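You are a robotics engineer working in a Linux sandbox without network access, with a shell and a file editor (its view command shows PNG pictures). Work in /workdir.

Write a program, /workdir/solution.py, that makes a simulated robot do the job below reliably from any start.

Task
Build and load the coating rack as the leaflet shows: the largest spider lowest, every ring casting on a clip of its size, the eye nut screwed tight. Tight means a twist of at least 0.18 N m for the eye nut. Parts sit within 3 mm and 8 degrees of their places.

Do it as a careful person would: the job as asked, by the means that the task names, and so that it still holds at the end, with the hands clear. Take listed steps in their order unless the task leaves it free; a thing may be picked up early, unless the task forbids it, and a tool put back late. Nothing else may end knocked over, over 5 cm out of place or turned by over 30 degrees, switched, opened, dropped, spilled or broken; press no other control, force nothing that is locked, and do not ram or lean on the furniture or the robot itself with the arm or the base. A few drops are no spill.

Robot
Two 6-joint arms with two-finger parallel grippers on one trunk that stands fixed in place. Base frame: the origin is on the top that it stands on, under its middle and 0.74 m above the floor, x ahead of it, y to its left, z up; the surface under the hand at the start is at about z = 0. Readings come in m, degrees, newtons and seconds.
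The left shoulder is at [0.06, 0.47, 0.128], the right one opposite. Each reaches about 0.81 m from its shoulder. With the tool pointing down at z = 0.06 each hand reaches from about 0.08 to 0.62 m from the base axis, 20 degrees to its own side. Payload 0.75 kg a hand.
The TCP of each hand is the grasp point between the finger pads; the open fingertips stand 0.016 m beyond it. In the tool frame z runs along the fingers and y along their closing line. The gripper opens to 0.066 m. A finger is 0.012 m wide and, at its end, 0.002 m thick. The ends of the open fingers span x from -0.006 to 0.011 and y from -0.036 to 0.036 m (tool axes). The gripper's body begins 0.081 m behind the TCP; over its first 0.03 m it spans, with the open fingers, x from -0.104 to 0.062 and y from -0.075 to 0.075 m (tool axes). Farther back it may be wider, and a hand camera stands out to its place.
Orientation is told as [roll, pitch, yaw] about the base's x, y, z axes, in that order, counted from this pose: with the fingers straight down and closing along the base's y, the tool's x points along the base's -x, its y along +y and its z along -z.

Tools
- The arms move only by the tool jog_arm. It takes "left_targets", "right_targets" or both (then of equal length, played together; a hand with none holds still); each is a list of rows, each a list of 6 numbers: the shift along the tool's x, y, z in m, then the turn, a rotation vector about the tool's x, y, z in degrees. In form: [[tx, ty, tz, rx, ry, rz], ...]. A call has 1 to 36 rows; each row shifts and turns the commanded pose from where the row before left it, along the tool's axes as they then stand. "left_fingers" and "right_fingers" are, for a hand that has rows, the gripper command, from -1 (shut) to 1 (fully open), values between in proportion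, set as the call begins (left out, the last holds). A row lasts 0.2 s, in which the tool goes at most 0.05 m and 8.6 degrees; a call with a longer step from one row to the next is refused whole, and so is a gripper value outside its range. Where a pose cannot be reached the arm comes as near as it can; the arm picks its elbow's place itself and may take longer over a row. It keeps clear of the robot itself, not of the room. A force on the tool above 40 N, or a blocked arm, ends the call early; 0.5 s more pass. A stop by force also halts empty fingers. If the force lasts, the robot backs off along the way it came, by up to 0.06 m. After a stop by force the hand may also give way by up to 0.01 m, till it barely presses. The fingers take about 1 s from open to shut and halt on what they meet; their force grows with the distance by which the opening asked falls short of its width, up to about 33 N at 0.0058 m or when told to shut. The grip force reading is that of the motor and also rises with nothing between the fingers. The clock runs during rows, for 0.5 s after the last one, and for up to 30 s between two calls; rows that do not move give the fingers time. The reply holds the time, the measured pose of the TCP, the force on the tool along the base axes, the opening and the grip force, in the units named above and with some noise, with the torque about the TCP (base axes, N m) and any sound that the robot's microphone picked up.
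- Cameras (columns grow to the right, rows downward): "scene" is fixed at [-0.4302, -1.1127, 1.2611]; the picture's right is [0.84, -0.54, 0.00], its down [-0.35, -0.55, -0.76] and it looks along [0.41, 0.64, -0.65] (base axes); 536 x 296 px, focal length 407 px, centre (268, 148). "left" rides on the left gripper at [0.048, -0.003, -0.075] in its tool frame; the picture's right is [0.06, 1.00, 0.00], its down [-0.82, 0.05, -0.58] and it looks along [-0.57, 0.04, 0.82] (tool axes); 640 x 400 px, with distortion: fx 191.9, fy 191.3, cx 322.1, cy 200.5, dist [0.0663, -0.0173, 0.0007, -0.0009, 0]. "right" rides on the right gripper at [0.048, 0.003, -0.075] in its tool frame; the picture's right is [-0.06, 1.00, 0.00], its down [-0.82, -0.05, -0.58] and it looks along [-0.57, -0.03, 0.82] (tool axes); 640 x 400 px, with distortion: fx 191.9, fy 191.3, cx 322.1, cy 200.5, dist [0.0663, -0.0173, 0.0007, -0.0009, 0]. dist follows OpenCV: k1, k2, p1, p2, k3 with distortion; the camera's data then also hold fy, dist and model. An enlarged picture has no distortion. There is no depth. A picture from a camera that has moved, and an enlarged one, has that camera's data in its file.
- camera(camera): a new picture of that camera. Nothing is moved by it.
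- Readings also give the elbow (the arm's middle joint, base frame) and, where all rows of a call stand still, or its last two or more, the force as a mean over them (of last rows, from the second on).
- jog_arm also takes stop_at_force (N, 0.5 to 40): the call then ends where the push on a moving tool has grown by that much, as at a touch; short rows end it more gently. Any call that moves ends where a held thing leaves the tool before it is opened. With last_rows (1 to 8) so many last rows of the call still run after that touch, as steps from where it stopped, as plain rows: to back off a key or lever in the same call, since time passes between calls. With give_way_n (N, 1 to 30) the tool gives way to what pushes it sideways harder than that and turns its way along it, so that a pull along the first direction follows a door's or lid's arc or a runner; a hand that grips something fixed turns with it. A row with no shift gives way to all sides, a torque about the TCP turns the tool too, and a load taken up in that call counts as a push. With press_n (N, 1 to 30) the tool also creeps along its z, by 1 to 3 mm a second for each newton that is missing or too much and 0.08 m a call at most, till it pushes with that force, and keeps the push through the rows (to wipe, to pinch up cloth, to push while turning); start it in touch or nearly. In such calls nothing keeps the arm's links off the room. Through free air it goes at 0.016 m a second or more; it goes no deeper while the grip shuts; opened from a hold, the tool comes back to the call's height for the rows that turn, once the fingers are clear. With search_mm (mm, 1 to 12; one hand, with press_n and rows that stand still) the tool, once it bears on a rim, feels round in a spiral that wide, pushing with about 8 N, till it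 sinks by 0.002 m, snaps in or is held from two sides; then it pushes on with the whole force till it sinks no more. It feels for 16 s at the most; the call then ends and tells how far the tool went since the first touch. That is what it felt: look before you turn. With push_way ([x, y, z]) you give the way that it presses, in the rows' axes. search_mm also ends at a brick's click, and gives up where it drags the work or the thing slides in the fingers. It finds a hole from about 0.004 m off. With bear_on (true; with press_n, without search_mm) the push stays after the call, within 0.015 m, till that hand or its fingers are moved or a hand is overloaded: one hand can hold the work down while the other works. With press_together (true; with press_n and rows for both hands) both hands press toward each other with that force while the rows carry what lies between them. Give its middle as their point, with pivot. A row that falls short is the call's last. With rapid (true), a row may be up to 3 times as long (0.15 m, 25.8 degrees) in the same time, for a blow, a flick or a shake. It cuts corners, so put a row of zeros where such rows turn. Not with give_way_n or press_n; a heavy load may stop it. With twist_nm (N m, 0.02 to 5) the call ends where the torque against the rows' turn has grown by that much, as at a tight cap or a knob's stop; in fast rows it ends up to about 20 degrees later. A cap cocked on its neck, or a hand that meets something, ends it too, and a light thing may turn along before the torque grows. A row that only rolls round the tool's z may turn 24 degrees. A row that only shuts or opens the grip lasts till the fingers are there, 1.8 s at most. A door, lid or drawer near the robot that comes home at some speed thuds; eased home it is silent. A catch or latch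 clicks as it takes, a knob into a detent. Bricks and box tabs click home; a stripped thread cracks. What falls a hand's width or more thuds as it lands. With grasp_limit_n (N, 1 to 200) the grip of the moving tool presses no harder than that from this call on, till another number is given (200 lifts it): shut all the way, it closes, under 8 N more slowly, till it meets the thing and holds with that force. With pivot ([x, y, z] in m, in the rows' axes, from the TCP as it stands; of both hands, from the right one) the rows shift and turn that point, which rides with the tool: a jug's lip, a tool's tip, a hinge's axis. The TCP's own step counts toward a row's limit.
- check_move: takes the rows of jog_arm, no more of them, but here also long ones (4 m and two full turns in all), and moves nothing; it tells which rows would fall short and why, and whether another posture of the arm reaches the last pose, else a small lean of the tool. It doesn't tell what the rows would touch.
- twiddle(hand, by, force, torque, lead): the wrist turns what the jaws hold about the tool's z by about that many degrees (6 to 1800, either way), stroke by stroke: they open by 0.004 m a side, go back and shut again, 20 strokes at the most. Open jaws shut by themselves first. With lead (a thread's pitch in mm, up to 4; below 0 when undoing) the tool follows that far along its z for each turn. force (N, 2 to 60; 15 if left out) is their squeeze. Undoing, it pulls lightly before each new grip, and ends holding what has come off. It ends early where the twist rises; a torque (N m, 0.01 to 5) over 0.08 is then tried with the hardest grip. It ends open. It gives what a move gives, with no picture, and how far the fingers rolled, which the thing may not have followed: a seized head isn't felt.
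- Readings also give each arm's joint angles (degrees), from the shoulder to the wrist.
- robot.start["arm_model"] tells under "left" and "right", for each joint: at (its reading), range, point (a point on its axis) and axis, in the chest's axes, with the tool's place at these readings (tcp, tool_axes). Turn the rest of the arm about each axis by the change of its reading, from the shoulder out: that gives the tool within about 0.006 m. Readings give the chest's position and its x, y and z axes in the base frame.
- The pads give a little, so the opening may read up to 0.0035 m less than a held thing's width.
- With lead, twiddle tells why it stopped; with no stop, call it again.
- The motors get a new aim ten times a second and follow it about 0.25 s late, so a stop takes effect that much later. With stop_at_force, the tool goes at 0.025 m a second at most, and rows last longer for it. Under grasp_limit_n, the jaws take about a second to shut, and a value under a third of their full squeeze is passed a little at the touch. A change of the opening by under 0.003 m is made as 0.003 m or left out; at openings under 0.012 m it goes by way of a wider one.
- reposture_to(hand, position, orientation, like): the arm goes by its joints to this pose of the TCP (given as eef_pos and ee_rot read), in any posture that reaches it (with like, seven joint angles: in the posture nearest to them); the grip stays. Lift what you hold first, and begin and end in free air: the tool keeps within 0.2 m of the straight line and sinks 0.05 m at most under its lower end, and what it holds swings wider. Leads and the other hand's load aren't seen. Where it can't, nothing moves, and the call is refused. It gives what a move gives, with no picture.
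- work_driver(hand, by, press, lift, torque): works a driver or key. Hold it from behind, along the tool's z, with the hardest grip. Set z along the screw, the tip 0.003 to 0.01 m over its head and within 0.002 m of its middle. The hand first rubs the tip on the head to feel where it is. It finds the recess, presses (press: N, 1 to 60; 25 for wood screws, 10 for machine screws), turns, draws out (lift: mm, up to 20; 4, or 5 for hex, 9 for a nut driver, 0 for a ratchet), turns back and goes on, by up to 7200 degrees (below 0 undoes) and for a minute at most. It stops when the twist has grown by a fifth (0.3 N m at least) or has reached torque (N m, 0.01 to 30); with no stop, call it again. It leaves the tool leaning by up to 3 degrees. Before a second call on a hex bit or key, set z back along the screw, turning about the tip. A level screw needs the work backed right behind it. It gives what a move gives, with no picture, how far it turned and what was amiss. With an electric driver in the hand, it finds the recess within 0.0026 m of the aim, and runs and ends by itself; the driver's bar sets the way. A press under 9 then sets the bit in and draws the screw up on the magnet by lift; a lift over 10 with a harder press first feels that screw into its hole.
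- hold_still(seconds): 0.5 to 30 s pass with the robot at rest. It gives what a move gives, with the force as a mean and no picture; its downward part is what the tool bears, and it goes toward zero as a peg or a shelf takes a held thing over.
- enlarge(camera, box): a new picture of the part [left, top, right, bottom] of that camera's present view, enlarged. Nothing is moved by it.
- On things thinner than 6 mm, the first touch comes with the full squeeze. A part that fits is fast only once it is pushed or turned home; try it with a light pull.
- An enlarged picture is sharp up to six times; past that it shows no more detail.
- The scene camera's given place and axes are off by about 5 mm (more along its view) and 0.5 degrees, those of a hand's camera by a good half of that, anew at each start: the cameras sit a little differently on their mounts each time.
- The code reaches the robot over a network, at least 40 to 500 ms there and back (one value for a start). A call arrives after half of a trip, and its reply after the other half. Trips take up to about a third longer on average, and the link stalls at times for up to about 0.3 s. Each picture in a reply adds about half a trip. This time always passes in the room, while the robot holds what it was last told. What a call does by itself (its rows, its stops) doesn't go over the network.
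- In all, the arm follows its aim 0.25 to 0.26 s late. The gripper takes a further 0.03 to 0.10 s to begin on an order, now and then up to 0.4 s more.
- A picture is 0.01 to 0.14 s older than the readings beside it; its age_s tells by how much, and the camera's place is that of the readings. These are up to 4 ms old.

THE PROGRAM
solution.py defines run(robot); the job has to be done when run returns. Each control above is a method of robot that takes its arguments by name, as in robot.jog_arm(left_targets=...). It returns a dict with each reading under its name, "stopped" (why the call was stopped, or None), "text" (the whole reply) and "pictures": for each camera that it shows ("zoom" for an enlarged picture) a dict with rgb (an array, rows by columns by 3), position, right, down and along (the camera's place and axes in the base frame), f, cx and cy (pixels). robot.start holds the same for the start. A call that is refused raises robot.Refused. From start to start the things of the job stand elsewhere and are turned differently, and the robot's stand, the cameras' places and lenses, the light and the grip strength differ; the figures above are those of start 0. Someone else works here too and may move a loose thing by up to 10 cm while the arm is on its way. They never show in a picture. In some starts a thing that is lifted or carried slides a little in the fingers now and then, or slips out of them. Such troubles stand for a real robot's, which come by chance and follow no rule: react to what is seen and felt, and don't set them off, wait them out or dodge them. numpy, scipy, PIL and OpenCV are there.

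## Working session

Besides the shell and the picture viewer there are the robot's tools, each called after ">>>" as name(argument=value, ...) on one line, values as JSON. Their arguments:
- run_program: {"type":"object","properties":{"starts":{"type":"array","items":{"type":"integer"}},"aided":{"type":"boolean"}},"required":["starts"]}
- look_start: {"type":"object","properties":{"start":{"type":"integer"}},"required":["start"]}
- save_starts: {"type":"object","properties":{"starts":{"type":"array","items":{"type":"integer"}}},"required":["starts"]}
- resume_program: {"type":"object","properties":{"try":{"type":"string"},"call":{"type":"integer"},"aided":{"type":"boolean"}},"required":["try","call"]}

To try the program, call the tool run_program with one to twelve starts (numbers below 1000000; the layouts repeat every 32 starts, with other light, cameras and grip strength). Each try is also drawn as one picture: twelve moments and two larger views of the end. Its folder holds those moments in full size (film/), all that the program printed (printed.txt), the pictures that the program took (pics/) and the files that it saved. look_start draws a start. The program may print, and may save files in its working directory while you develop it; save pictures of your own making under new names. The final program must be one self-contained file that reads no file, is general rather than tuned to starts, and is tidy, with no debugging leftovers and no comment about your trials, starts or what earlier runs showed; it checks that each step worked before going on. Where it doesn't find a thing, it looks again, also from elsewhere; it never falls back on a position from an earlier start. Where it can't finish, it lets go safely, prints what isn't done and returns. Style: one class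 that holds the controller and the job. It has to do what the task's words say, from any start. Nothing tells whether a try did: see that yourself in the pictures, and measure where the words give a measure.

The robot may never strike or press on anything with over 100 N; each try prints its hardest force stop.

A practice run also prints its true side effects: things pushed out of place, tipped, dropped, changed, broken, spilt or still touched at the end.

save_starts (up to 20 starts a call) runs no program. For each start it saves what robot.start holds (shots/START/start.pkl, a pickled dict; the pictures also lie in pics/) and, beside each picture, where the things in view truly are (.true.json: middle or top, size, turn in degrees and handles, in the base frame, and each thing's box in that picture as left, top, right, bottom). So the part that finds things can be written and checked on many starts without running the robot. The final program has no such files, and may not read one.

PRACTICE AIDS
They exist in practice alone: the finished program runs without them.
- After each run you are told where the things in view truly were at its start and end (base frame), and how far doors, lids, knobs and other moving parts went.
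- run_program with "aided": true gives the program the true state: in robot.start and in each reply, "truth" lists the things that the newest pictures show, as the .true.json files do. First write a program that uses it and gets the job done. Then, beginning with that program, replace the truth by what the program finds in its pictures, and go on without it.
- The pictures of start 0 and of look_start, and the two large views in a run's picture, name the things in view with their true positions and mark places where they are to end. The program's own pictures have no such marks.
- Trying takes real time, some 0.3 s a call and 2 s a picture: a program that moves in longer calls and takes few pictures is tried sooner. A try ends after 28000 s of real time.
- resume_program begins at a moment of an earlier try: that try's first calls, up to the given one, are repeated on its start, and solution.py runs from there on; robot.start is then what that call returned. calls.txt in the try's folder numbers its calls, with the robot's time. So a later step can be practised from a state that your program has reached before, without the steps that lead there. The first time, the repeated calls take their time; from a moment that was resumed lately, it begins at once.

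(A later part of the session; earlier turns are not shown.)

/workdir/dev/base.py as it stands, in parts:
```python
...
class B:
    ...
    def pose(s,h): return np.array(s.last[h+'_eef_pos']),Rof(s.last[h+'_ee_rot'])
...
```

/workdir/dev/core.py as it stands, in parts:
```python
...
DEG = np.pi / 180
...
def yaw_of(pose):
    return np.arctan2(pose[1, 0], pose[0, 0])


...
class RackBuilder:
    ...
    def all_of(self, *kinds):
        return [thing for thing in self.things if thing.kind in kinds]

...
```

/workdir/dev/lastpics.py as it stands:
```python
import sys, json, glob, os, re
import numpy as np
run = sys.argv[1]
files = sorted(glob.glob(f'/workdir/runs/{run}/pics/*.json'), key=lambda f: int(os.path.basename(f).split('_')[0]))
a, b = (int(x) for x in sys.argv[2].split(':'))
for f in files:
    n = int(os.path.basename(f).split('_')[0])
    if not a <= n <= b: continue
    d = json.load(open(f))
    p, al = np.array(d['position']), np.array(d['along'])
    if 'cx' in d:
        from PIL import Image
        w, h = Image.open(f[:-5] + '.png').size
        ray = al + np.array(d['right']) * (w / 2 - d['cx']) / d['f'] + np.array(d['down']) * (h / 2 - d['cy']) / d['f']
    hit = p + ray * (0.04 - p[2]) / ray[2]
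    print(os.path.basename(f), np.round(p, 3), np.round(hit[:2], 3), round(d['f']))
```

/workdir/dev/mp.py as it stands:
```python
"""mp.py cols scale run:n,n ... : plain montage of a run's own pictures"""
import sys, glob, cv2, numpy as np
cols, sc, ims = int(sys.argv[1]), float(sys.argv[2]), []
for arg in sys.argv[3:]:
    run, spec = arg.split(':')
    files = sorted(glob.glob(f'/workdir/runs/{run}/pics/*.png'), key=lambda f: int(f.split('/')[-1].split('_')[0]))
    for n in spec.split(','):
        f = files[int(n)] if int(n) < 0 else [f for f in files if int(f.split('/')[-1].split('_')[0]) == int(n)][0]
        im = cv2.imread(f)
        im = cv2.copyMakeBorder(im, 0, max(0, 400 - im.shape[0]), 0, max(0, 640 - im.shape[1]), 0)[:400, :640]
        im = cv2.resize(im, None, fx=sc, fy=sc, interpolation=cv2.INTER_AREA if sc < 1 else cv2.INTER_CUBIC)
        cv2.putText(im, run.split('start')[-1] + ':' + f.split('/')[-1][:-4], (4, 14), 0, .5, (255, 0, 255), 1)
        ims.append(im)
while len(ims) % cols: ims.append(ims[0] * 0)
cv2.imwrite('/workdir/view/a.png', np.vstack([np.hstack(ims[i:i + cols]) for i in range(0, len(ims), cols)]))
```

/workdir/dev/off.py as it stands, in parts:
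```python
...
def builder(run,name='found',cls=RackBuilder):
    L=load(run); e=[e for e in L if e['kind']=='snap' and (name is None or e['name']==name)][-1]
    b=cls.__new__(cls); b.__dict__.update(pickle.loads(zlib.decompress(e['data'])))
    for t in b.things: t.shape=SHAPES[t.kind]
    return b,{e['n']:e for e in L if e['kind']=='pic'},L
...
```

View /workdir/runs/065_start343/film.png

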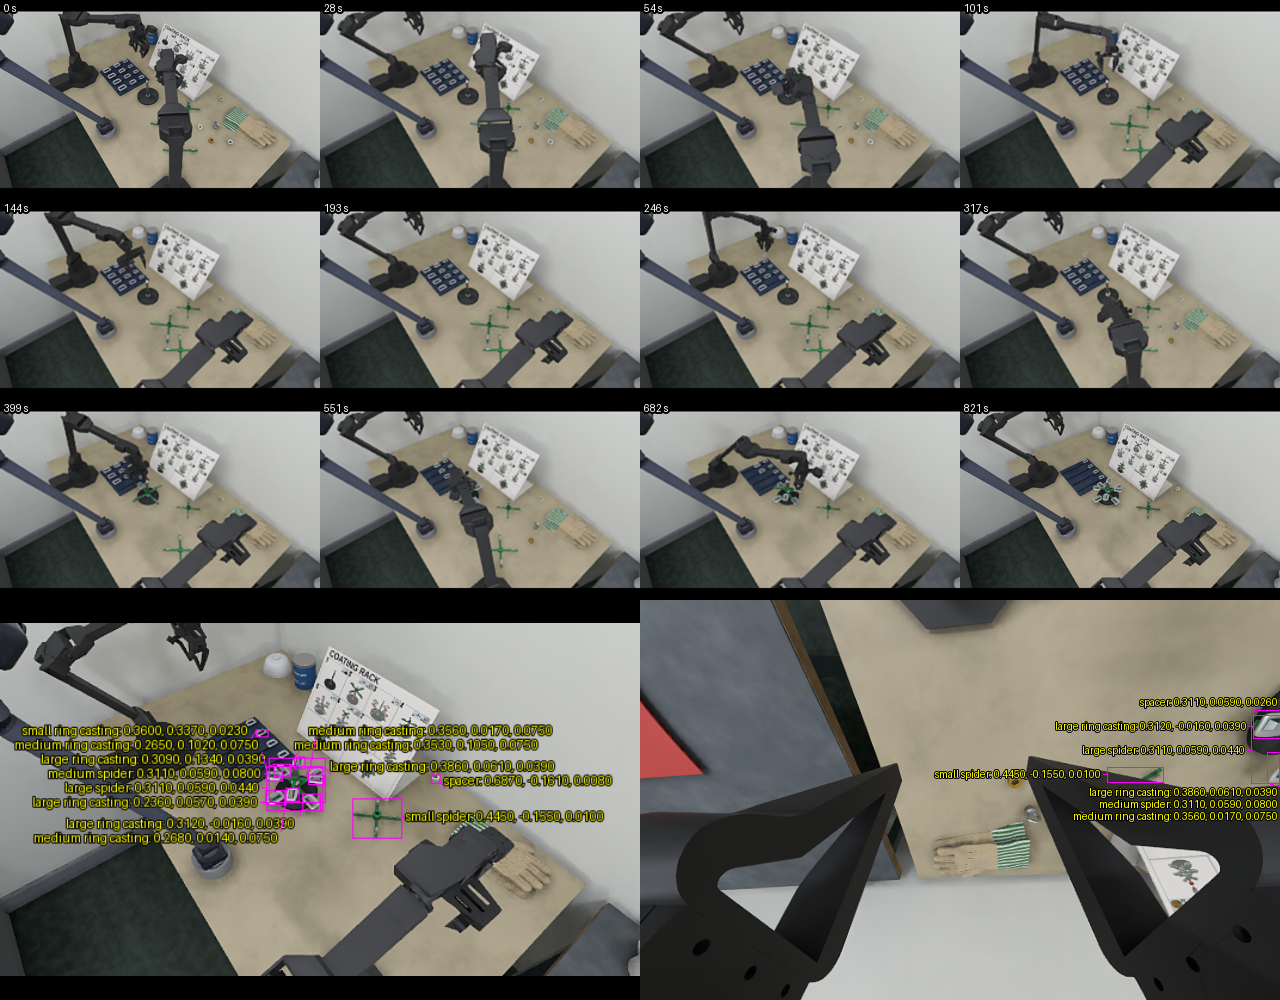

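```bash
cd /workdir/dev; python lastpics.py 065_start347 125:215; ls ../runs/065_start343/pics | grep -v json | sort -n | tail -8 | tr '\n' ' '
```

```text
125_zoom.json [ 0.337 -0.343  0.398] [ 0.597 -0.445] 1122
126_zoom.json [ 0.337 -0.343  0.398] [ 0.426 -0.665] 1160
128_right.json [ 0.262 -0.376  0.4  ] [ 0.381 -0.407] 192
131_right.json [ 0.332 -0.261  0.398] [ 1.004 -0.285] 192
133_right.json [ 0.256 -0.144  0.402] [ 0.731 -0.041] 192
135_right.json [ 0.277 -0.506  0.4  ] [ 0.514 -0.516] 192
138_right.json [ 0.188 -0.113  0.402] [ 0.313 -0.11 ] 192
140_right.json [ 0.341 -0.588  0.397] [ 0.876 -0.607] 192
141_zoom.json [ 0.341 -0.588  0.397] [ 0.445 -0.693] 1172
145_zoom.json [ 0.481 -0.56   0.137] [ 0.484 -0.57 ] 1074
146_zoom.json [ 0.48  -0.56   0.137] [ 0.484 -0.569] 529
151_right.json [ 0.341 -0.547  0.397] [ 0.67  -0.559] 192
152_zoom.json [ 0.341 -0.547  0.397] [ 0.484 -0.507] 1137
156_zoom.json [ 0.486 -0.537  0.143] [ 0.492 -0.521] 1074
159_zoom.json [ 0.486 -0.537  0.119] [ 0.491 -0.523] 888
166_zoom.json [ 0.486 -0.536  0.141] [ 0.492 -0.517] 869
169_zoom.json [ 0.322 -0.153  0.27 ] [ 0.292 -0.116] 869
170_zoom.json [ 0.322 -0.153  0.269] [ 0.307 -0.136] 676
184_right.json [ 0.255 -0.144  0.404] [ 0.489 -0.151] 192
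186_right.json [ 0.238 -0.131  0.402] [ 0.471 -0.143] 192
188_right.json [ 0.339 -0.358  0.399] [ 0.703 -0.372] 192
189_zoom.json [ 0.339 -0.359  0.399] [ 0.503 -0.529] 1129
190_zoom.json [ 0.339 -0.359  0.399] [ 0.54  -0.513] 1126
191_zoom.json [ 0.339 -0.359  0.399] [ 0.549 -0.568] 1129
193_right.json [ 0.266 -0.376  0.398] [ 0.372 -0.402] 192
194_zoom.json [ 0.266 -0.376  0.398] [ 0.535 -0.522] 1136
195_zoom.json [ 0.266 -0.376  0.398] [ 0.495 -0.538] 1129
196_zoom.json [ 0.266 -0.376  0.398] [ 0.569 -0.523] 1143
199_right.json [ 0.333 -0.254  0.4  ] [ 0.989 -0.275] 192
200_zoom.json [ 0.333 -0.254  0.4  ] [ 0.495 -0.519] 1158
201_zoom.json [ 0.334 -0.254  0.4  ] [ 0.611 -0.513] 1135
202_zoom.json [ 0.334 -0.254  0.4  ] [ 0.577 -0.503] 1138
203_zoom.json [ 0.334 -0.254  0.4  ] [ 0.541 -0.557] 1149
205_right.json [ 0.245 -0.137  0.403] [ 0.713 -0.004] 192
206_zoom.json [ 0.245 -0.137  0.403] [ 0.482 -0.098] 1130
208_right.json [ 0.28  -0.489  0.4  ] [ 0.526 -0.499] 192
209_zoom.json [ 0.28  -0.489  0.4  ] [ 0.552 -0.528] 1119
210_zoom.json [ 0.28  -0.489  0.4  ] [ 0.509 -0.543] 1119
211_zoom.json [ 0.28  -0.489  0.4  ] [ 0.585 -0.533] 1122
212_zoom.json [ 0.28  -0.489  0.4  ] [ 0.616 -0.583] 1125
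215_right.json [ 0.183 -0.11   0.404] [ 0.308 -0.097] 192
496_right.png 497_zoom.png 499_right.png 500_zoom.png 502_right.png 503_zoom.png 505_right.png 506_zoom.png 
```

```bash
cd /workdir/dev; python mp.py 4 .62 065_start347:169,170,184,186 065_start343:505,506 && cp ../view/a.png ../view/h1.png; cat > r5.py <<'P'
from off import *
b,pics,L=builder('061_start328')
print('leaflet rel. stand',[(t.pose[:2,3]-b.stand.pose[:2,3],yaw_of(t.pose)/DEG) for t in b.things if t.kind=='leaflet'])
import glob
for d in sorted(glob.glob('/workdir/runs/05[59]_*/log.pkl'))[:24]:
    b,_,_=builder(d.split('/')[-2]); t=b.all_of('leaflet')[0]
    if abs(b.stand.pose[1,3]-.06)<.01: print(d.split('/')[-2],b.stand.pose[:2,3],(t.pose[:2,3]*1e3).round(),round(yaw_of(t.pose)/DEG))
P
python r5.py
```

```text
leaflet rel. stand [(array([0.18, 0.03]), np.float64(8.847327478243113))]
055_start201 [0.3  0.06] [506. 133.] -1
055_start202 [0.31 0.06] [511. 131.] -3
055_start210 [0.3  0.06] [506. 129.] -2
059_start201 [0.31 0.06] [507. 136.] -1
059_start215 [0.31 0.06] [487.  78.] 4
059_start217 [0.31 0.06] [499. 199.] 3
059_start218 [0.31 0.06] [515. 122.] 0
059_start221 [0.31 0.06] [514. 134.] 2
```

View /workdir/view/h1.png

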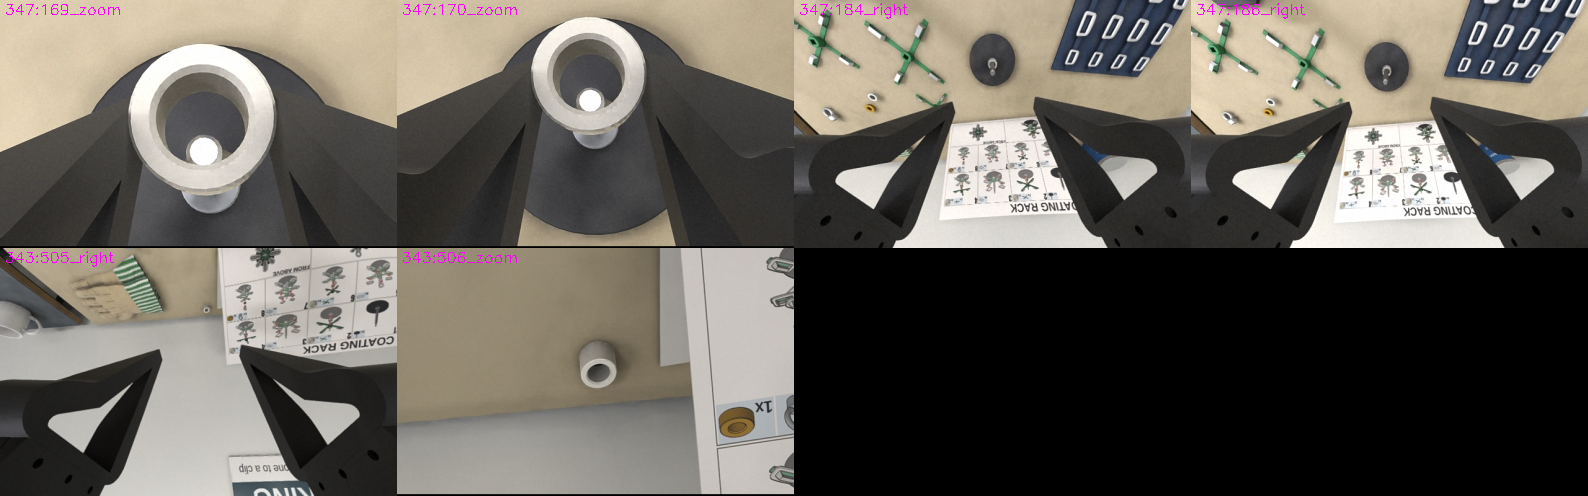

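```bash
cd /workdir; ls; ls dev; wc -l src/*.py solution.py; md5sum solution.py dev/final3_solution.py
```

```text
dev
pics
runs
shots
solution.py
src
start0
view
a1.py
a2.py
a3.py
a4.py
a5.py
a6.py
a7.py
b1.py
b2.py
base.py
build.sh
bundle.py
c.py
cal11r.pkl
cam.py
core.py
drop1.py
drop2.py
drop3.py
e1.py
e2.py
e3.py
e4.py
ed.py
final2_solution.py
final3_solution.py
fing.py
firm.py
fit.py
full.py
g1.py
g2.py
g3.py
geo1.py
geo2.py
geo3.py
jl.py
jl2.py
jl3.py
jq.py
kin.py
lastpics.py
leaf.py
look.py
m1.py
mont.py
mp.py
mv.py
n1.py
n2.py
n3.py
n4.py
nut1.py
nutput.py
nutstage.py
off.py
p1.py
peck.py
peck2.py
q1.py
q2.py
r1.py
r2.py
r3.py
r4.py
r5.py
rackyaw.py
rect.py
rest.py
rest38.py
rest8.py
sheet.py
src_ctx10
src_ctx5
src_ctx6
src_ctx7
src_ctx8
src_ctx9
src_final1
src_final2
src_final3
st.py
t1.py
t2.py
t3.py
tags.py
tr.py
truth.py
undo.py
v.py
w1.py
w10.py
w11.py
w12.py
w2.py
w3.py
w4.py
w5.py
w6.py
w7.py
w8.py
w9.py
wrap.py
x1.py
x10.py
x11.py
x12.py
x2.py
x3.py
x4.py
x5.py
x6.py
x7.py
x8.py
x9.py
zero.py
   185 src/a_geom.py
   241 src/b_shapes.py
   153 src/c_vision.py
   237 src/d_motion.py
   377 src/e_seeing.py
   160 src/f_plan.py
   280 src/g_hands.py
    78 src/h_nut.py
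    82 src/i_job.py
     4 src/z_end.py
  1797 solution.py
  3594 total
cd554bb1d27708c8d19928c2a4f5aa14  solution.py
cd554bb1d27708c8d19928c2a4f5aa14  dev/final3_solution.py
```

```bash
cd /workdir; cat src/g_hands.py
```

```text
    # ------------------------------------------------------------ keeping track of things

    def sight(self, hand, thing, spread, radius=.006, span=.12, picture=None, share=.62):
        """The thing's pose, measured anew near the expected one; None if it isn't there."""
        picture = picture or self.close_up(hand, thing, radius + 3 * MM)
        fit = self.measure(picture, thing, spread, radius, self.yaws_for(thing.shape, span))
        return fit.pose if fit.share > share and fit.count >= 12 else None

    def sight_among(self, hand, thing, poses, otherwise=None):
        """The thing's pose, near whichever of these poses the picture bears out best, if any."""
        picture = self.photograph(hand, np.vstack([carried(pose, thing.shape.edges[:, :3]) for pose in poses]), .005)
        fits = [self.measure(picture, thing, 2 * IN_FINGERS, .003, pose=pose) for pose in poses]
        best = max(fits, key=lambda fit: fit.share * min(1, fit.count / len(thing.shape.edges) / .4))
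        return best.pose if best.share > .72 and best.count >= 12 else otherwise

    def best_views(self, hand, thing):
        """Poses from which the hand's camera sees much of a thing on the rack from nearby."""
        def worth(pose):
            view = dict(self.lens[hand], hand=hand, q=self.joints_for(hand, pose), opening=self.opening(hand))
            share = len(self.visible_edges(view, thing, thing.pose)) / len(thing.shape.edges)
            return share - 2 * norm(self.camera(view)[:3, 3] - thing.pose[:3, 3])

        return sorted(self.viewpoints(hand, thing, 60), key=worth, reverse=True)[:3]

    def forget(self, thing):
        """Has the thing looked for anew; with a ring, also the tray and the other loose rings."""
        trays, rings = (self.all_of('tray'), self.loose(RINGS)) if thing.kind in RINGS else ([], [])
        self.things = self.all_but(thing, *trays, *rings)
        self.last_seen = [lost.pose[:2, 3] for lost in trays + [thing]]

    def take_stock(self, kinds):
        """Looks for what has been lost from sight. As one part may hide another, only the lack of a
        thing of these kinds holds up the work."""
        if not self.last_seen and self.loose(kinds):
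            return
        first, self.last_seen = self.last_seen, []
        hand = self.nearer_hand(*first[-1:])
        for wanted in (STOCK, STOCK | RINGS_BY_SIZE, STOCK | RINGS_BY_SIZE):
            try:
                self.search((hand, OTHER[hand]), wanted, first)
            except RuntimeError as trouble:
                print(f'While looking: {trouble}.')
            if self.loose(kinds):
                return
        raise RuntimeError(f'no further {kinds[0]} is to be found')

    def possible_rests(self, ring):
        """How a ring may lie. One that was seen flat, with nothing near to prop it up, can only be flat."""
        balls = self.obstacles(ring)
        gap = np.min(norm(balls[:, :3] - self.middle(ring), axis=1) - balls[:, 3])
        return FALLEN[:1] if gap > ring.shape.radius and ring.pose[2, 2] > np.cos(5 * DEG) else FALLEN

    def locate(self, hand, thing):
        """Measures a loose thing from close by. If it lies elsewhere, the move needs a new plan."""
        ring, spread = thing.kind in RINGS, ON_TABLE if thing.kind in NUTS else RESTING
        picture = self.close_up(hand, thing, .009)
        pose = self.sight(hand, thing, spread, picture=picture, share=.85 if ring else .62)
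        if pose is None:
            pose = self.sight(hand, thing, spread, .03, .3, share=.85 if ring else .75)
        if pose is None and ring:
            share, fallen = self.identify_fallen(picture, (thing.kind,), thing, self.possible_rests(thing))
            pose = fallen.pose if share > .66 else None
        if pose is None:
            self.forget(thing)
            raise RuntimeError(f'the {thing.kind} is not where it was')
        before, thing.pose = thing.pose, pose
        if apart(before, pose) > .015:
            raise RuntimeError(f'the {thing.kind} lies a little off')

    def rack_mark(self):
        """What shows the rack's place best from above: its top spider, or else its stand."""
        spiders = [thing for thing in self.all_of(*SPIDERS) if thing.fitted]
        return max(spiders, key=lambda spider: spider.pose[2, 3], default=self.stand)

    def move_rack(self, mark, seen):
        """Shifts the whole rack to where its mark is seen."""
        place = carried(seen, (STUD_TOP if mark is self.stand else .01) * Z)
        yaw = yaw_of(seen @ inv(mark.pose)) * (mark is not self.stand)
        yaw -= np.clip(yaw, -SPIDER_PLAY, SPIDER_PLAY)
        move = flat(*place[:2], yaw) @ shift(*-self.stand.pose[:2, 3])
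        for thing in self.things:
            if thing.fitted or thing is self.stand:
                thing.pose = move @ thing.pose

    def find_rack(self, hand):
        """Looks for the rack from high above, and brings the hand back to its place over it."""
        mark, over = self.rack_mark(), inv(self.stand.pose) @ self.tool(hand)
        for side in (0, .1, -.1):
            self.overlook(hand, self.stand.pose[:2, 3] + (0, side))
            seen = self.sight(hand, mark, LOOSELY, .12, np.pi, share=.52)
            if seen is not None:
                self.move_rack(mark, self.sight_among(hand, mark, [seen], seen))
                self.travel(hand, self.stand.pose @ over)
                return
        raise RuntimeError('could not find the rack')

    def track_rack(self, hand, points=None):
        """Measures the rack's mark, or its part round these points, as this hand sees it now."""
        mark = self.rack_mark()
        for last in (False, True):
            view = mark.shape.edges[:, :3] if points is None else points
            picture = self.photograph(hand, carried(mark.pose, view), .008 if points is None else .02)
            seen = self.sight(hand, mark, ON_POST, .003, .06, picture)
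            if seen is not None:
                self.move_rack(mark, seen)
                return seen
            if not last:
                self.find_rack(hand)
        return mark.pose

    def confirm(self, hand, thing, seen, others):
        """Makes sure that a thing which was let go sits on its seat, if need be from better places.
        If not, it counts as loose again, at whichever of the other poses it is seen."""
        if self.sits_at(seen, thing.pose):
            return
        astray = None
        for pose in self.best_views(hand, thing):
            self.travel(hand, pose)
            seen = self.sight_among(hand, thing, others)
            if self.sits_at(seen, thing.pose):
                return
            astray = seen if astray is None else astray
        if astray is None:
            self.forget(thing)
            raise RuntimeError(f'the {thing.kind} is not in its place')
        thing.pose = astray
        raise RuntimeError(f'the {thing.kind} does not sit right')

    @staticmethod
    def sits_at(seen, seat):
        """Whether a measured pose is the seat's, as far as the camera can tell."""
        if seen is None:
            return False
        off = inv(seat) @ seen
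        return norm(off[:2, 3]) < 4 * MM and abs(off[2, 3]) < 5 * MM and off[2, 2] > np.cos(10 * DEG)

    # ------------------------------------------------------------ picking and placing

    def pick(self, hand, thing, grasp):
        self.park(OTHER[hand])
        self.set_fingers(hand, grasp.opening)
        self.travel(hand, shift(z=HOVER) @ self.tool_on(thing.pose, grasp))
        for height in (.012, 0):
            self.locate(hand, thing)
            goal = shift(z=height) @ self.tool_on(thing.pose, grasp)
            if room_around(hand, shift(z=-height) @ goal, self.opening(hand), self.obstacles(thing)) < -2 * MM:
                raise RuntimeError(f'the {thing.kind} needs another grasp')
            self.glide(hand, goal)
            self.settle(hand, goal, 1.5 * MM if height else .6 * MM)
            if self.bearing(hand) and self.tool(hand)[2, 3] > goal[2, 3] + 3 * MM:
                raise RuntimeError(f'the fingers do not get down round the {thing.kind}')
        if thing.kind == 'lying nut' or thing.kind in RINGS and thing.pose[2, 3] < TRAY_FLOOR / 2:
            # What is low and rounded is safe in the pads only if the fingertips touch the table.
            self.glide(hand, shift(z=-2.5 * MM) @ goal)
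        self.set_fingers(hand, 0)
        centred = shift(y=(inv(goal) @ self.tool(hand))[1, 3]) @ inv(self.tool(hand)) @ thing.pose
        self.held[hand], thing.grip, thing.grasp = thing, centred, grasp
        self.rise(hand, HOVER)
        self.check_grip(hand)

    def check_held(self, hand):
        if self.opening(hand) < self.held[hand].grasp.width / 2:
            raise RuntimeError(f'the {self.held[hand].kind} is not in the fingers')

    def check_grip(self, hand):
        """Measures how the held thing lies in the fingers now, unless they hide it or it mirrors them."""
        self.check_held(hand)
        thing = self.held[hand]
        if thing.kind == 'nut' or thing.kind in STOOD_UP:
            return
        pose = self.sight(hand, thing, IN_FINGERS, .004)
        if pose is None:
            slips = [shift(*PAD + slide * Z) @ turn(Y, swing * DEG) @ shift(*-PAD)
                     for slide in (-.003, 0, .003, .006) for swing in range(-30, 31, 10)]
            pose = self.sight_among(hand, thing, [self.tool(hand) @ slip @ thing.grip for slip in slips])
        if pose is None:
            raise RuntimeError(f'the {thing.kind} has shifted in the fingers')
        thing.grip = inv(self.tool(hand)) @ pose

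    def carry(self, hand, pose):
        self.travel(hand, pose @ inv(self.held[hand].grip))
        self.check_grip(hand)

    def bring(self, hand, pose, within=None):
        """Takes the held thing straight to this pose; False if something holds it up."""
        thing = self.held[hand]
        goal = pose @ inv(thing.grip)
        if self.glide(hand, goal) and within:
            self.settle(hand, goal, within)
        self.check_held(hand)
        short = self.pose_of(thing)[2, 3] - pose[2, 3]
        return short + self.reply[hand + '_wrist_force'][2] * .25 * MM < 5 * MM

    def release(self, hand, pose, height):
        """Lets go of the thing, which comes to rest at this pose, and lifts the hand off it."""
        thing = self.held[hand]
        thing.pose, self.held[hand] = pose, None
        self.set_fingers(hand, thing.grasp.opening)
        self.rise(hand, height)

    def set_down(self, hand, spot):
        thing = self.held[hand]
        self.carry(hand, shift(z=HOVER) @ spot)
        tips = carried(spot @ inv(thing.grip), FINGERTIP_CORNERS)[:, 2].min()
        low = shift(z=max(.5 * MM, MM - tips)) @ spot
        self.bring(hand, shift(z=7 * MM) @ low, 1.5 * MM)
        self.bring(hand, low)
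        if thing.kind in STOOD_UP and spot[2, 2] > .5:
            thing.kind, spot = STOOD_UP[thing.kind], spot @ inv(NEARLY_UPRIGHT)
            thing.shape = SHAPES[thing.kind]
        self.release(hand, spot, HOVER)

    def over_post(self, hand, goal):
        """Takes the held thing over the stud. Returns how the rack is seen to have moved since the plan."""
        self.carry(hand, shift(z=goal.height) @ goal.pose)
        before = self.stand.pose
        self.track_rack(hand)
        return self.stand.pose @ inv(before)

    def put_on_post(self, hand, goal):
        thing, height, move = self.held[hand], goal.pose[2, 3], self.over_post(hand, goal)
        self.bring(hand, shift(z=STUD_TOP + .004 - height) @ move @ goal.pose, .5 * MM)
        levels = np.r_[STUD_TOP - .006, STUD_TOP - .016, np.arange(POST_TOP - .005, 0, -.018)]
        for level in np.r_[levels[levels > height + .004], height]:
            pose = shift(z=level - height) @ move @ goal.pose
            if not any(self.bring(hand, pose @ wiggle) for wiggle in WIGGLES):
                raise RuntimeError(f'the {thing.kind} does not go down the post')
        self.release(hand, move @ goal.seat, goal.height)
        stuck = [shift(z=height) @ thing.pose for height in np.arange(0, POST_TOP + .005 - thing.pose[2, 3], .004)]
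        self.confirm(hand, thing, self.sight(hand, thing, ON_POST, 0), stuck)

    def press_nut(self, hand, pose):
        """Presses the held nut down toward this pose, and returns the height that it gets to."""
        self.bring(hand, shift(z=-5 * MM) @ pose)
        return self.pose_of(self.held[hand])[2, 3]

    def put_on_stud(self, hand, goal):
        """Feels the stud's end with the nut's rim, and lets go only when the nut has sunk well below that."""
        nut, seat = self.held[hand], self.over_post(hand, goal) @ goal.seat
        above, aside = shift(z=STUD_TOP + .004 - THREAD_START), shift(y=5 * MM)
        self.bring(hand, above @ seat @ aside, MM)
        stud_end = self.press_nut(hand, seat @ aside)
        self.bring(hand, above @ seat @ aside)
        self.bring(hand, above @ seat, .5 * MM)
        if not any(self.press_nut(hand, seat @ offset) < stud_end - 5 * MM for offset in SPIRAL):
            raise RuntimeError('the eye nut does not go onto its stud')
        self.rise(hand, 0)
        self.release(hand, seat, nut.shape.height)

    def put_on_clip(self, hand, spider, arm):
        ring = self.held[hand]
        self.carry(hand, shift(z=OVER_CLIP) @ self.clip_seat(spider, arm))
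        ends = carried(turn(Z, arm * np.pi / 2), np.outer((0, spider.shape.radius), X))
        seat = self.clip_seat(spider, arm, self.track_rack(hand, ends))
        self.bring(hand, shift(z=.016) @ seat, .8 * MM)
        if not self.bring(hand, shift(z=1.5 * MM) @ seat, .8 * MM):
            raise RuntimeError(f'the {ring.kind} does not go over its clip')
        self.release(hand, seat, OVER_CLIP)
        perched = [seat @ shift(z=height) @ turn(axis, tilt * DEG) for height in (0, .005, .01, .014)
                   for axis in (X, Y) for tilt in (-30, -15, 0, 15, 30)]
        self.confirm(hand, ring, self.sight(hand, ring, ON_POST), perched)

    def put_away(self, hand):
        """Frees the hand: lifts it off the rack and sets what it still holds on a bare spot."""
        tool = self.tool(hand)
        self.rise(hand, max(.02, ENTRY + .03 - tool[2, 3]) if apart(tool, self.stand.pose) < .05 else .03)
        thing = self.held[hand]
        if thing is None:
            return
        if self.opening(hand) < 2 * MM:
            self.release(hand, self.pose_of(thing), HOVER)
            self.forget(thing)
            return
        balls = self.obstacles()
        spot = min((spot.pose for spot in self.free_spots(thing.shape, balls, 150)), key=lambda spot:
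                   self.strain(hand, spot @ inv(thing.grip), HOVER, thing.grasp.opening, balls))
        self.travel(hand, shift(z=1.5 * HOVER) @ spot @ inv(thing.grip))
        self.glide(hand, shift(z=3 * MM) @ spot @ inv(thing.grip), stop_at_force=10)
        self.release(hand, spot, HOVER)
```

```bash
cd /workdir; cat src/i_job.py src/z_end.py; cat src/f_plan.py
```

```text
    # ------------------------------------------------------------ the job

    def loose(self, kinds):
        return [thing for thing in self.all_of(*kinds) if not thing.fitted]

    def install(self, kinds, seats, fit_in):
        """Brings one loose thing of these kinds to one of the seats(), and returns it."""
        self.failed_ways = []
        for _ in range(14):
            self.take_stock(kinds)
            way = self.next_move(kinds, seats())
            if way is None:
                print(f'Looking again: no hand can bring the {kinds[0]} from where it was seen.')
                self.forget(self.loose(kinds)[0])
                continue
            try:
                self.pick(way.hand, way.thing, way.grasp)
                if way.goal.seat is None:
                    self.set_down(way.hand, way.goal.pose)
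                    continue
                fit_in(way.hand, way.goal)
                way.thing.fitted = True
                return way.thing
            except RuntimeError as trouble:
                print(f'Trying again: {trouble}.')
                self.failed_ways.append(way)
                self.persist(self.put_away, way.hand)
        raise RuntimeError(f'the {kinds[0]} would not go to its place')

    def stack_height(self):
        return FLANGE_TOP + sum(thing.shape.height for thing in self.things
                                if thing.fitted and thing.kind not in RINGS + NUTS)

    def stack(self, *kinds):
        return self.install(kinds, lambda: self.post_seats(kinds[0], self.stack_height()), self.put_on_post)

    def load(self, spider, arm):
        def seats():
            seat = self.clip_seat(spider, arm)
            return [self.goal(seat, OVER_CLIP, seat=seat)]

        self.install((spider.kind.replace('spider', 'ring'),), seats,
                     lambda hand, _: self.put_on_clip(hand, spider, arm))

    def fasten(self):
        if not any(nut.fitted for nut in self.all_of('nut')):
            self.install(NUTS, lambda: self.post_seats('nut', THREAD_START), self.put_on_stud)
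        self.screw_down(self.nearer_hand(), self.all_of('nut')[0])
        self.nut_tight = True

    def build(self):
        self.survey()
        for size in SIZES:
            self.stack(*SPACERS)
            spider = self.stack(size + ' spider')
            for arm in range(4):
                self.load(spider, arm)
        self.stack(*COLLARS)
        self.persist(self.fasten)

    def not_done(self):
        parts = {'spacer': 3, 'collar': 1, **dict.fromkeys(SPIDERS, 1), **dict.fromkeys(RINGS, 4)}
        missing = {kind: number - sum(thing.fitted for thing in self.all_of(kind)) for kind, number in parts.items()}
        return ([f'{number} x {kind} not fitted' for kind, number in missing.items() if number]
                + ['eye nut not tight'] * (not self.nut_tight))

    def run(self):
        try:
            self.build()
        except (RuntimeError, ValueError, self.robot.Refused) as trouble:
            print(f'Stopping: {trouble}.')
        for hand in HANDS:
            try:
                if self.held[hand]:
                    self.persist(self.put_away, hand)
                self.set_fingers(hand, FULL_OPENING)
                self.park(hand)
            except (RuntimeError, ValueError, self.robot.Refused) as trouble:
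                print(f'Could not clear the {hand} hand: {trouble}.')
        left = self.not_done()
        print('Not done: ' + ', '.join(left) + '.' if left else 'The rack is built and loaded, its eye nut tight.')


def run(robot):
    RackBuilder(robot).run()

    # ------------------------------------------------------------ planning

    @staticmethod
    def tool_on(pose, grasp):
        """The tool's pose for a grasp; on a floor it is raised as far as the fingertips need."""
        tool = pose @ grasp.pose
        if pose[2, 3] > TRAY_FLOOR + 4 * MM:
            return tool
        return shift(z=max(0, pose[2, 3] + .7 * MM - carried(tool, FINGERTIP_CORNERS)[:, 2].min())) @ tool

    @staticmethod
    def strain(hand, pose, height, opening, balls):
        """How awkward it is to come down on this pose from a height above it; inf if it can't be done.
        A tilt that brings the camera low counts too, for it spoils the view."""
        poses = (pose, shift(z=height) @ pose)
        reach = min(reach_left(hand, pose) for pose in poses)
        if reach < 4 * MM:
            return np.inf
        room = min(room_around(hand, pose, opening, balls) for pose in poses)
        if room < 3 * MM:
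            return np.inf
        camera_low = max(0, -np.arcsin(pose[2, 0]) - 5 * DEG)
        return 2 * np.exp(-reach / .025) + 6 * np.exp(-room / .007) + (camera_low / (19 * DEG)) ** 2

    def ways_to(self, thing, goals, grasps, balls):
        """The ways in which a hand can have the thing at one of the goals, the easiest first.
        grasps: {(hand, index): cost so far}."""
        ways = []
        for (hand, index), cost in grasps.items():
            grasp = thing.shape.grasps[index]
            for goal in goals:
                pose = self.tool_on(goal.pose, grasp)
                strain = self.strain(hand, pose, goal.height, grasp.opening, balls)
                if strain < np.inf:
                    ways.append(SimpleNamespace(cost=cost + goal.cost + strain, thing=thing, hand=hand,
                                                index=index, grasp=grasp, goal=goal))
        return sorted(ways, key=lambda way: way.cost)

    @staticmethod
    def goal(pose, height=HOVER, cost=0.0, seat=None):
        """Where a thing is let go, from how high it comes down, and its seat in the rack, if any."""
        return SimpleNamespace(pose=pose, height=height, cost=cost, seat=seat)

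    def all_grasps(self, thing):
        """Each hand's grasps with their costs; one is dearer if a grasp like it has just failed."""
        def dislike(hand, grasp):
            return sum(1.5 * np.exp(-norm(way.grasp.pose - grasp.pose) ** 2 / .3) for way in self.failed_ways
                       if way.hand == hand and way.thing.kind == thing.kind)

        return {(hand, k): grasp.cost + dislike(hand, grasp)
                for hand in HANDS for k, grasp in enumerate(thing.shape.grasps)}

    @staticmethod
    def cheapest(ways, number):
        grasps = {}
        for way in ways:
            if sum(hand == way.hand for hand, _ in grasps) < number:
                grasps.setdefault((way.hand, way.index), way.cost)
        return grasps

    def free_spots(self, shape, balls, number):
        """Random places on the bare table, away from the rack, where such a thing could be set down."""
        spots = []
        for _ in range(30 * number):
            pose = flat(*self.random.uniform((.16, -.5, -np.pi), (.41, .5, np.pi))) @ shape.rest
            load = moved_balls(shape.balls, pose)
            if (apart(pose, self.stand.pose) > .14 + shape.radius / 2
                    and all(apart(pose, shift(*base)) > .12 + shape.radius for base in SHOULDER.values())
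                    and np.min(cdist(load[:, :3], balls[:, :3]) - balls[:, 3] - load[:, 3:]) > .025):
                spots.append(self.goal(pose))
            if len(spots) == number:
                break
        return spots

    def on_the_way(self, thing, seats, balls, number):
        """Free spots as goals, each with the cost of going on from there to one of the seats."""
        puts = self.cheapest(self.ways_to(thing, seats, self.all_grasps(thing), balls), 10)
        spots = self.free_spots(thing.shape, balls, number)
        for spot in spots:
            onward = self.ways_to(thing, [spot], puts, balls)
            spot.cost = RELAY_COST + (onward[0].cost if onward else 30 + 10 * abs(spot.pose[1, 3]))
        return spots

    def covered(self, ring):
        """Whether another loose ring lies over this one."""
        own = moved_balls(ring.shape.balls, ring.pose)
        for other in self.loose(RINGS):
            balls = moved_balls(other.shape.balls, other.pose)
            under, over = np.nonzero(cdist(own[:, :2], balls[:, :2]) < own[0, 3] + balls[0, 3] - 2 * MM)
            if other is not ring and np.sum(balls[over, 2] - own[under, 2]) > 0:
                return True
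        return False

    def ways_to_pick(self, thing, balls):
        if thing.kind in RINGS and self.covered(thing):
            return []
        return self.ways_to(thing, [self.goal(thing.pose)], self.all_grasps(thing), balls)

    def plan(self, things, seats):
        """The easiest move of one of these things to a seat, or else to a spot on the way there, if any."""
        things = [thing for thing in things if thing.kind not in STOOD_UP] or things[:1]
        if things[0].kind in STOOD_UP:
            upright, balls = self.new_thing(STOOD_UP[things[0].kind], None), self.obstacles(things[0])
            seats = [self.goal(spot.pose @ NEARLY_UPRIGHT, cost=spot.cost)
                     for spot in self.on_the_way(upright, seats, balls, 150)]
        direct, picks = [], []
        for thing in things:
            balls = self.obstacles(thing)
            own = self.ways_to_pick(thing, balls)
            picks, direct = picks + own, direct + self.ways_to(thing, seats, self.cheapest(own, 100), balls)
        best = min(direct, key=lambda way: way.cost, default=None)
        if picks and (best is None or best.cost > RELAY_COST + min(seat.cost for seat in seats) + 1):
            thing = min(picks, key=lambda way: way.cost).thing
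            balls, own = self.obstacles(thing), [way for way in picks if way.thing is thing]
            spots = self.on_the_way(thing, seats, balls, 150)
            best = min(direct + self.ways_to(thing, spots, self.cheapest(own, 10), balls),
                       key=lambda way: way.cost, default=None)
        return best

    def obstacles_later(self, thing):
        return np.vstack([self.obstacles(thing), moved_balls(RACK_ROOM, self.stand.pose)])

    def way_aside(self, things):
        """A move of the first of these things that a hand can take to a free spot, if any."""
        for thing in things:
            picks, later = self.ways_to_pick(thing, self.obstacles(thing)), self.obstacles_later(thing)
            spots = self.on_the_way(thing, self.post_seats(thing.kind, POST_TOP), later, 150) if picks else []
            for way in self.ways_to(thing, spots, self.cheapest(picks, 10), later):
                return way
        return None

    def next_move(self, kinds, seats):
        """First out of the way goes what the growing rack would hem in, then comes a thing of these
        kinds (one that is perched high before the others), and failing that a neighbour that blocks it."""
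        def gap(other):
            return min(apart(other.pose, thing.pose) for thing in things) - other.shape.radius

        things, others = self.loose(kinds), self.loose(set(PARTS) - set(kinds))
        perched = [thing for thing in things if thing.pose[2, 3] > RING_ON_TRAY + 3 * MM]
        hemmed_in = [other for other in others if apart(other.pose, self.stand.pose) < .22 and not self.ways_to(
            other, [self.goal(other.pose)], self.all_grasps(other), self.obstacles_later(other))]
        return (self.way_aside(hemmed_in) or perched and self.plan(perched, seats) or self.plan(things, seats)
                or self.way_aside(sorted((other for other in others if gap(other) < .05), key=gap)))

    def post_seats(self, kind, height):
        """Where a part may be let go on the post: at its seat, or a short slide above it."""
        turns = np.arange(12) * 30 * DEG
        if kind in SPIDERS:
            turns = (np.arange(4) * 90 + SIZES[kind.split()[0]][2]) * DEG
        slides = [slide for slide in (.001, .012, .025, .04) if height + slide < POST_TOP - .005] or [.001]
        seats = [self.stand.pose @ flat(0, 0, yaw, height) for yaw in turns]
        return [self.goal(shift(z=slide) @ seat, ENTRY - height - slide, 20 * slide, seat)
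                for seat in seats for slide in slides]

    @staticmethod
    def clip_seat(spider, arm, pose=None):
        """The place of the ring on this arm, with the spider at its own or at the given pose."""
        reach = SIZES[spider.kind.split()[0]][1] * MM
        return (spider.pose if pose is None else pose) @ turn(Z, arm * np.pi / 2) @ shift(reach, 0, RING_ON_ARM)
```

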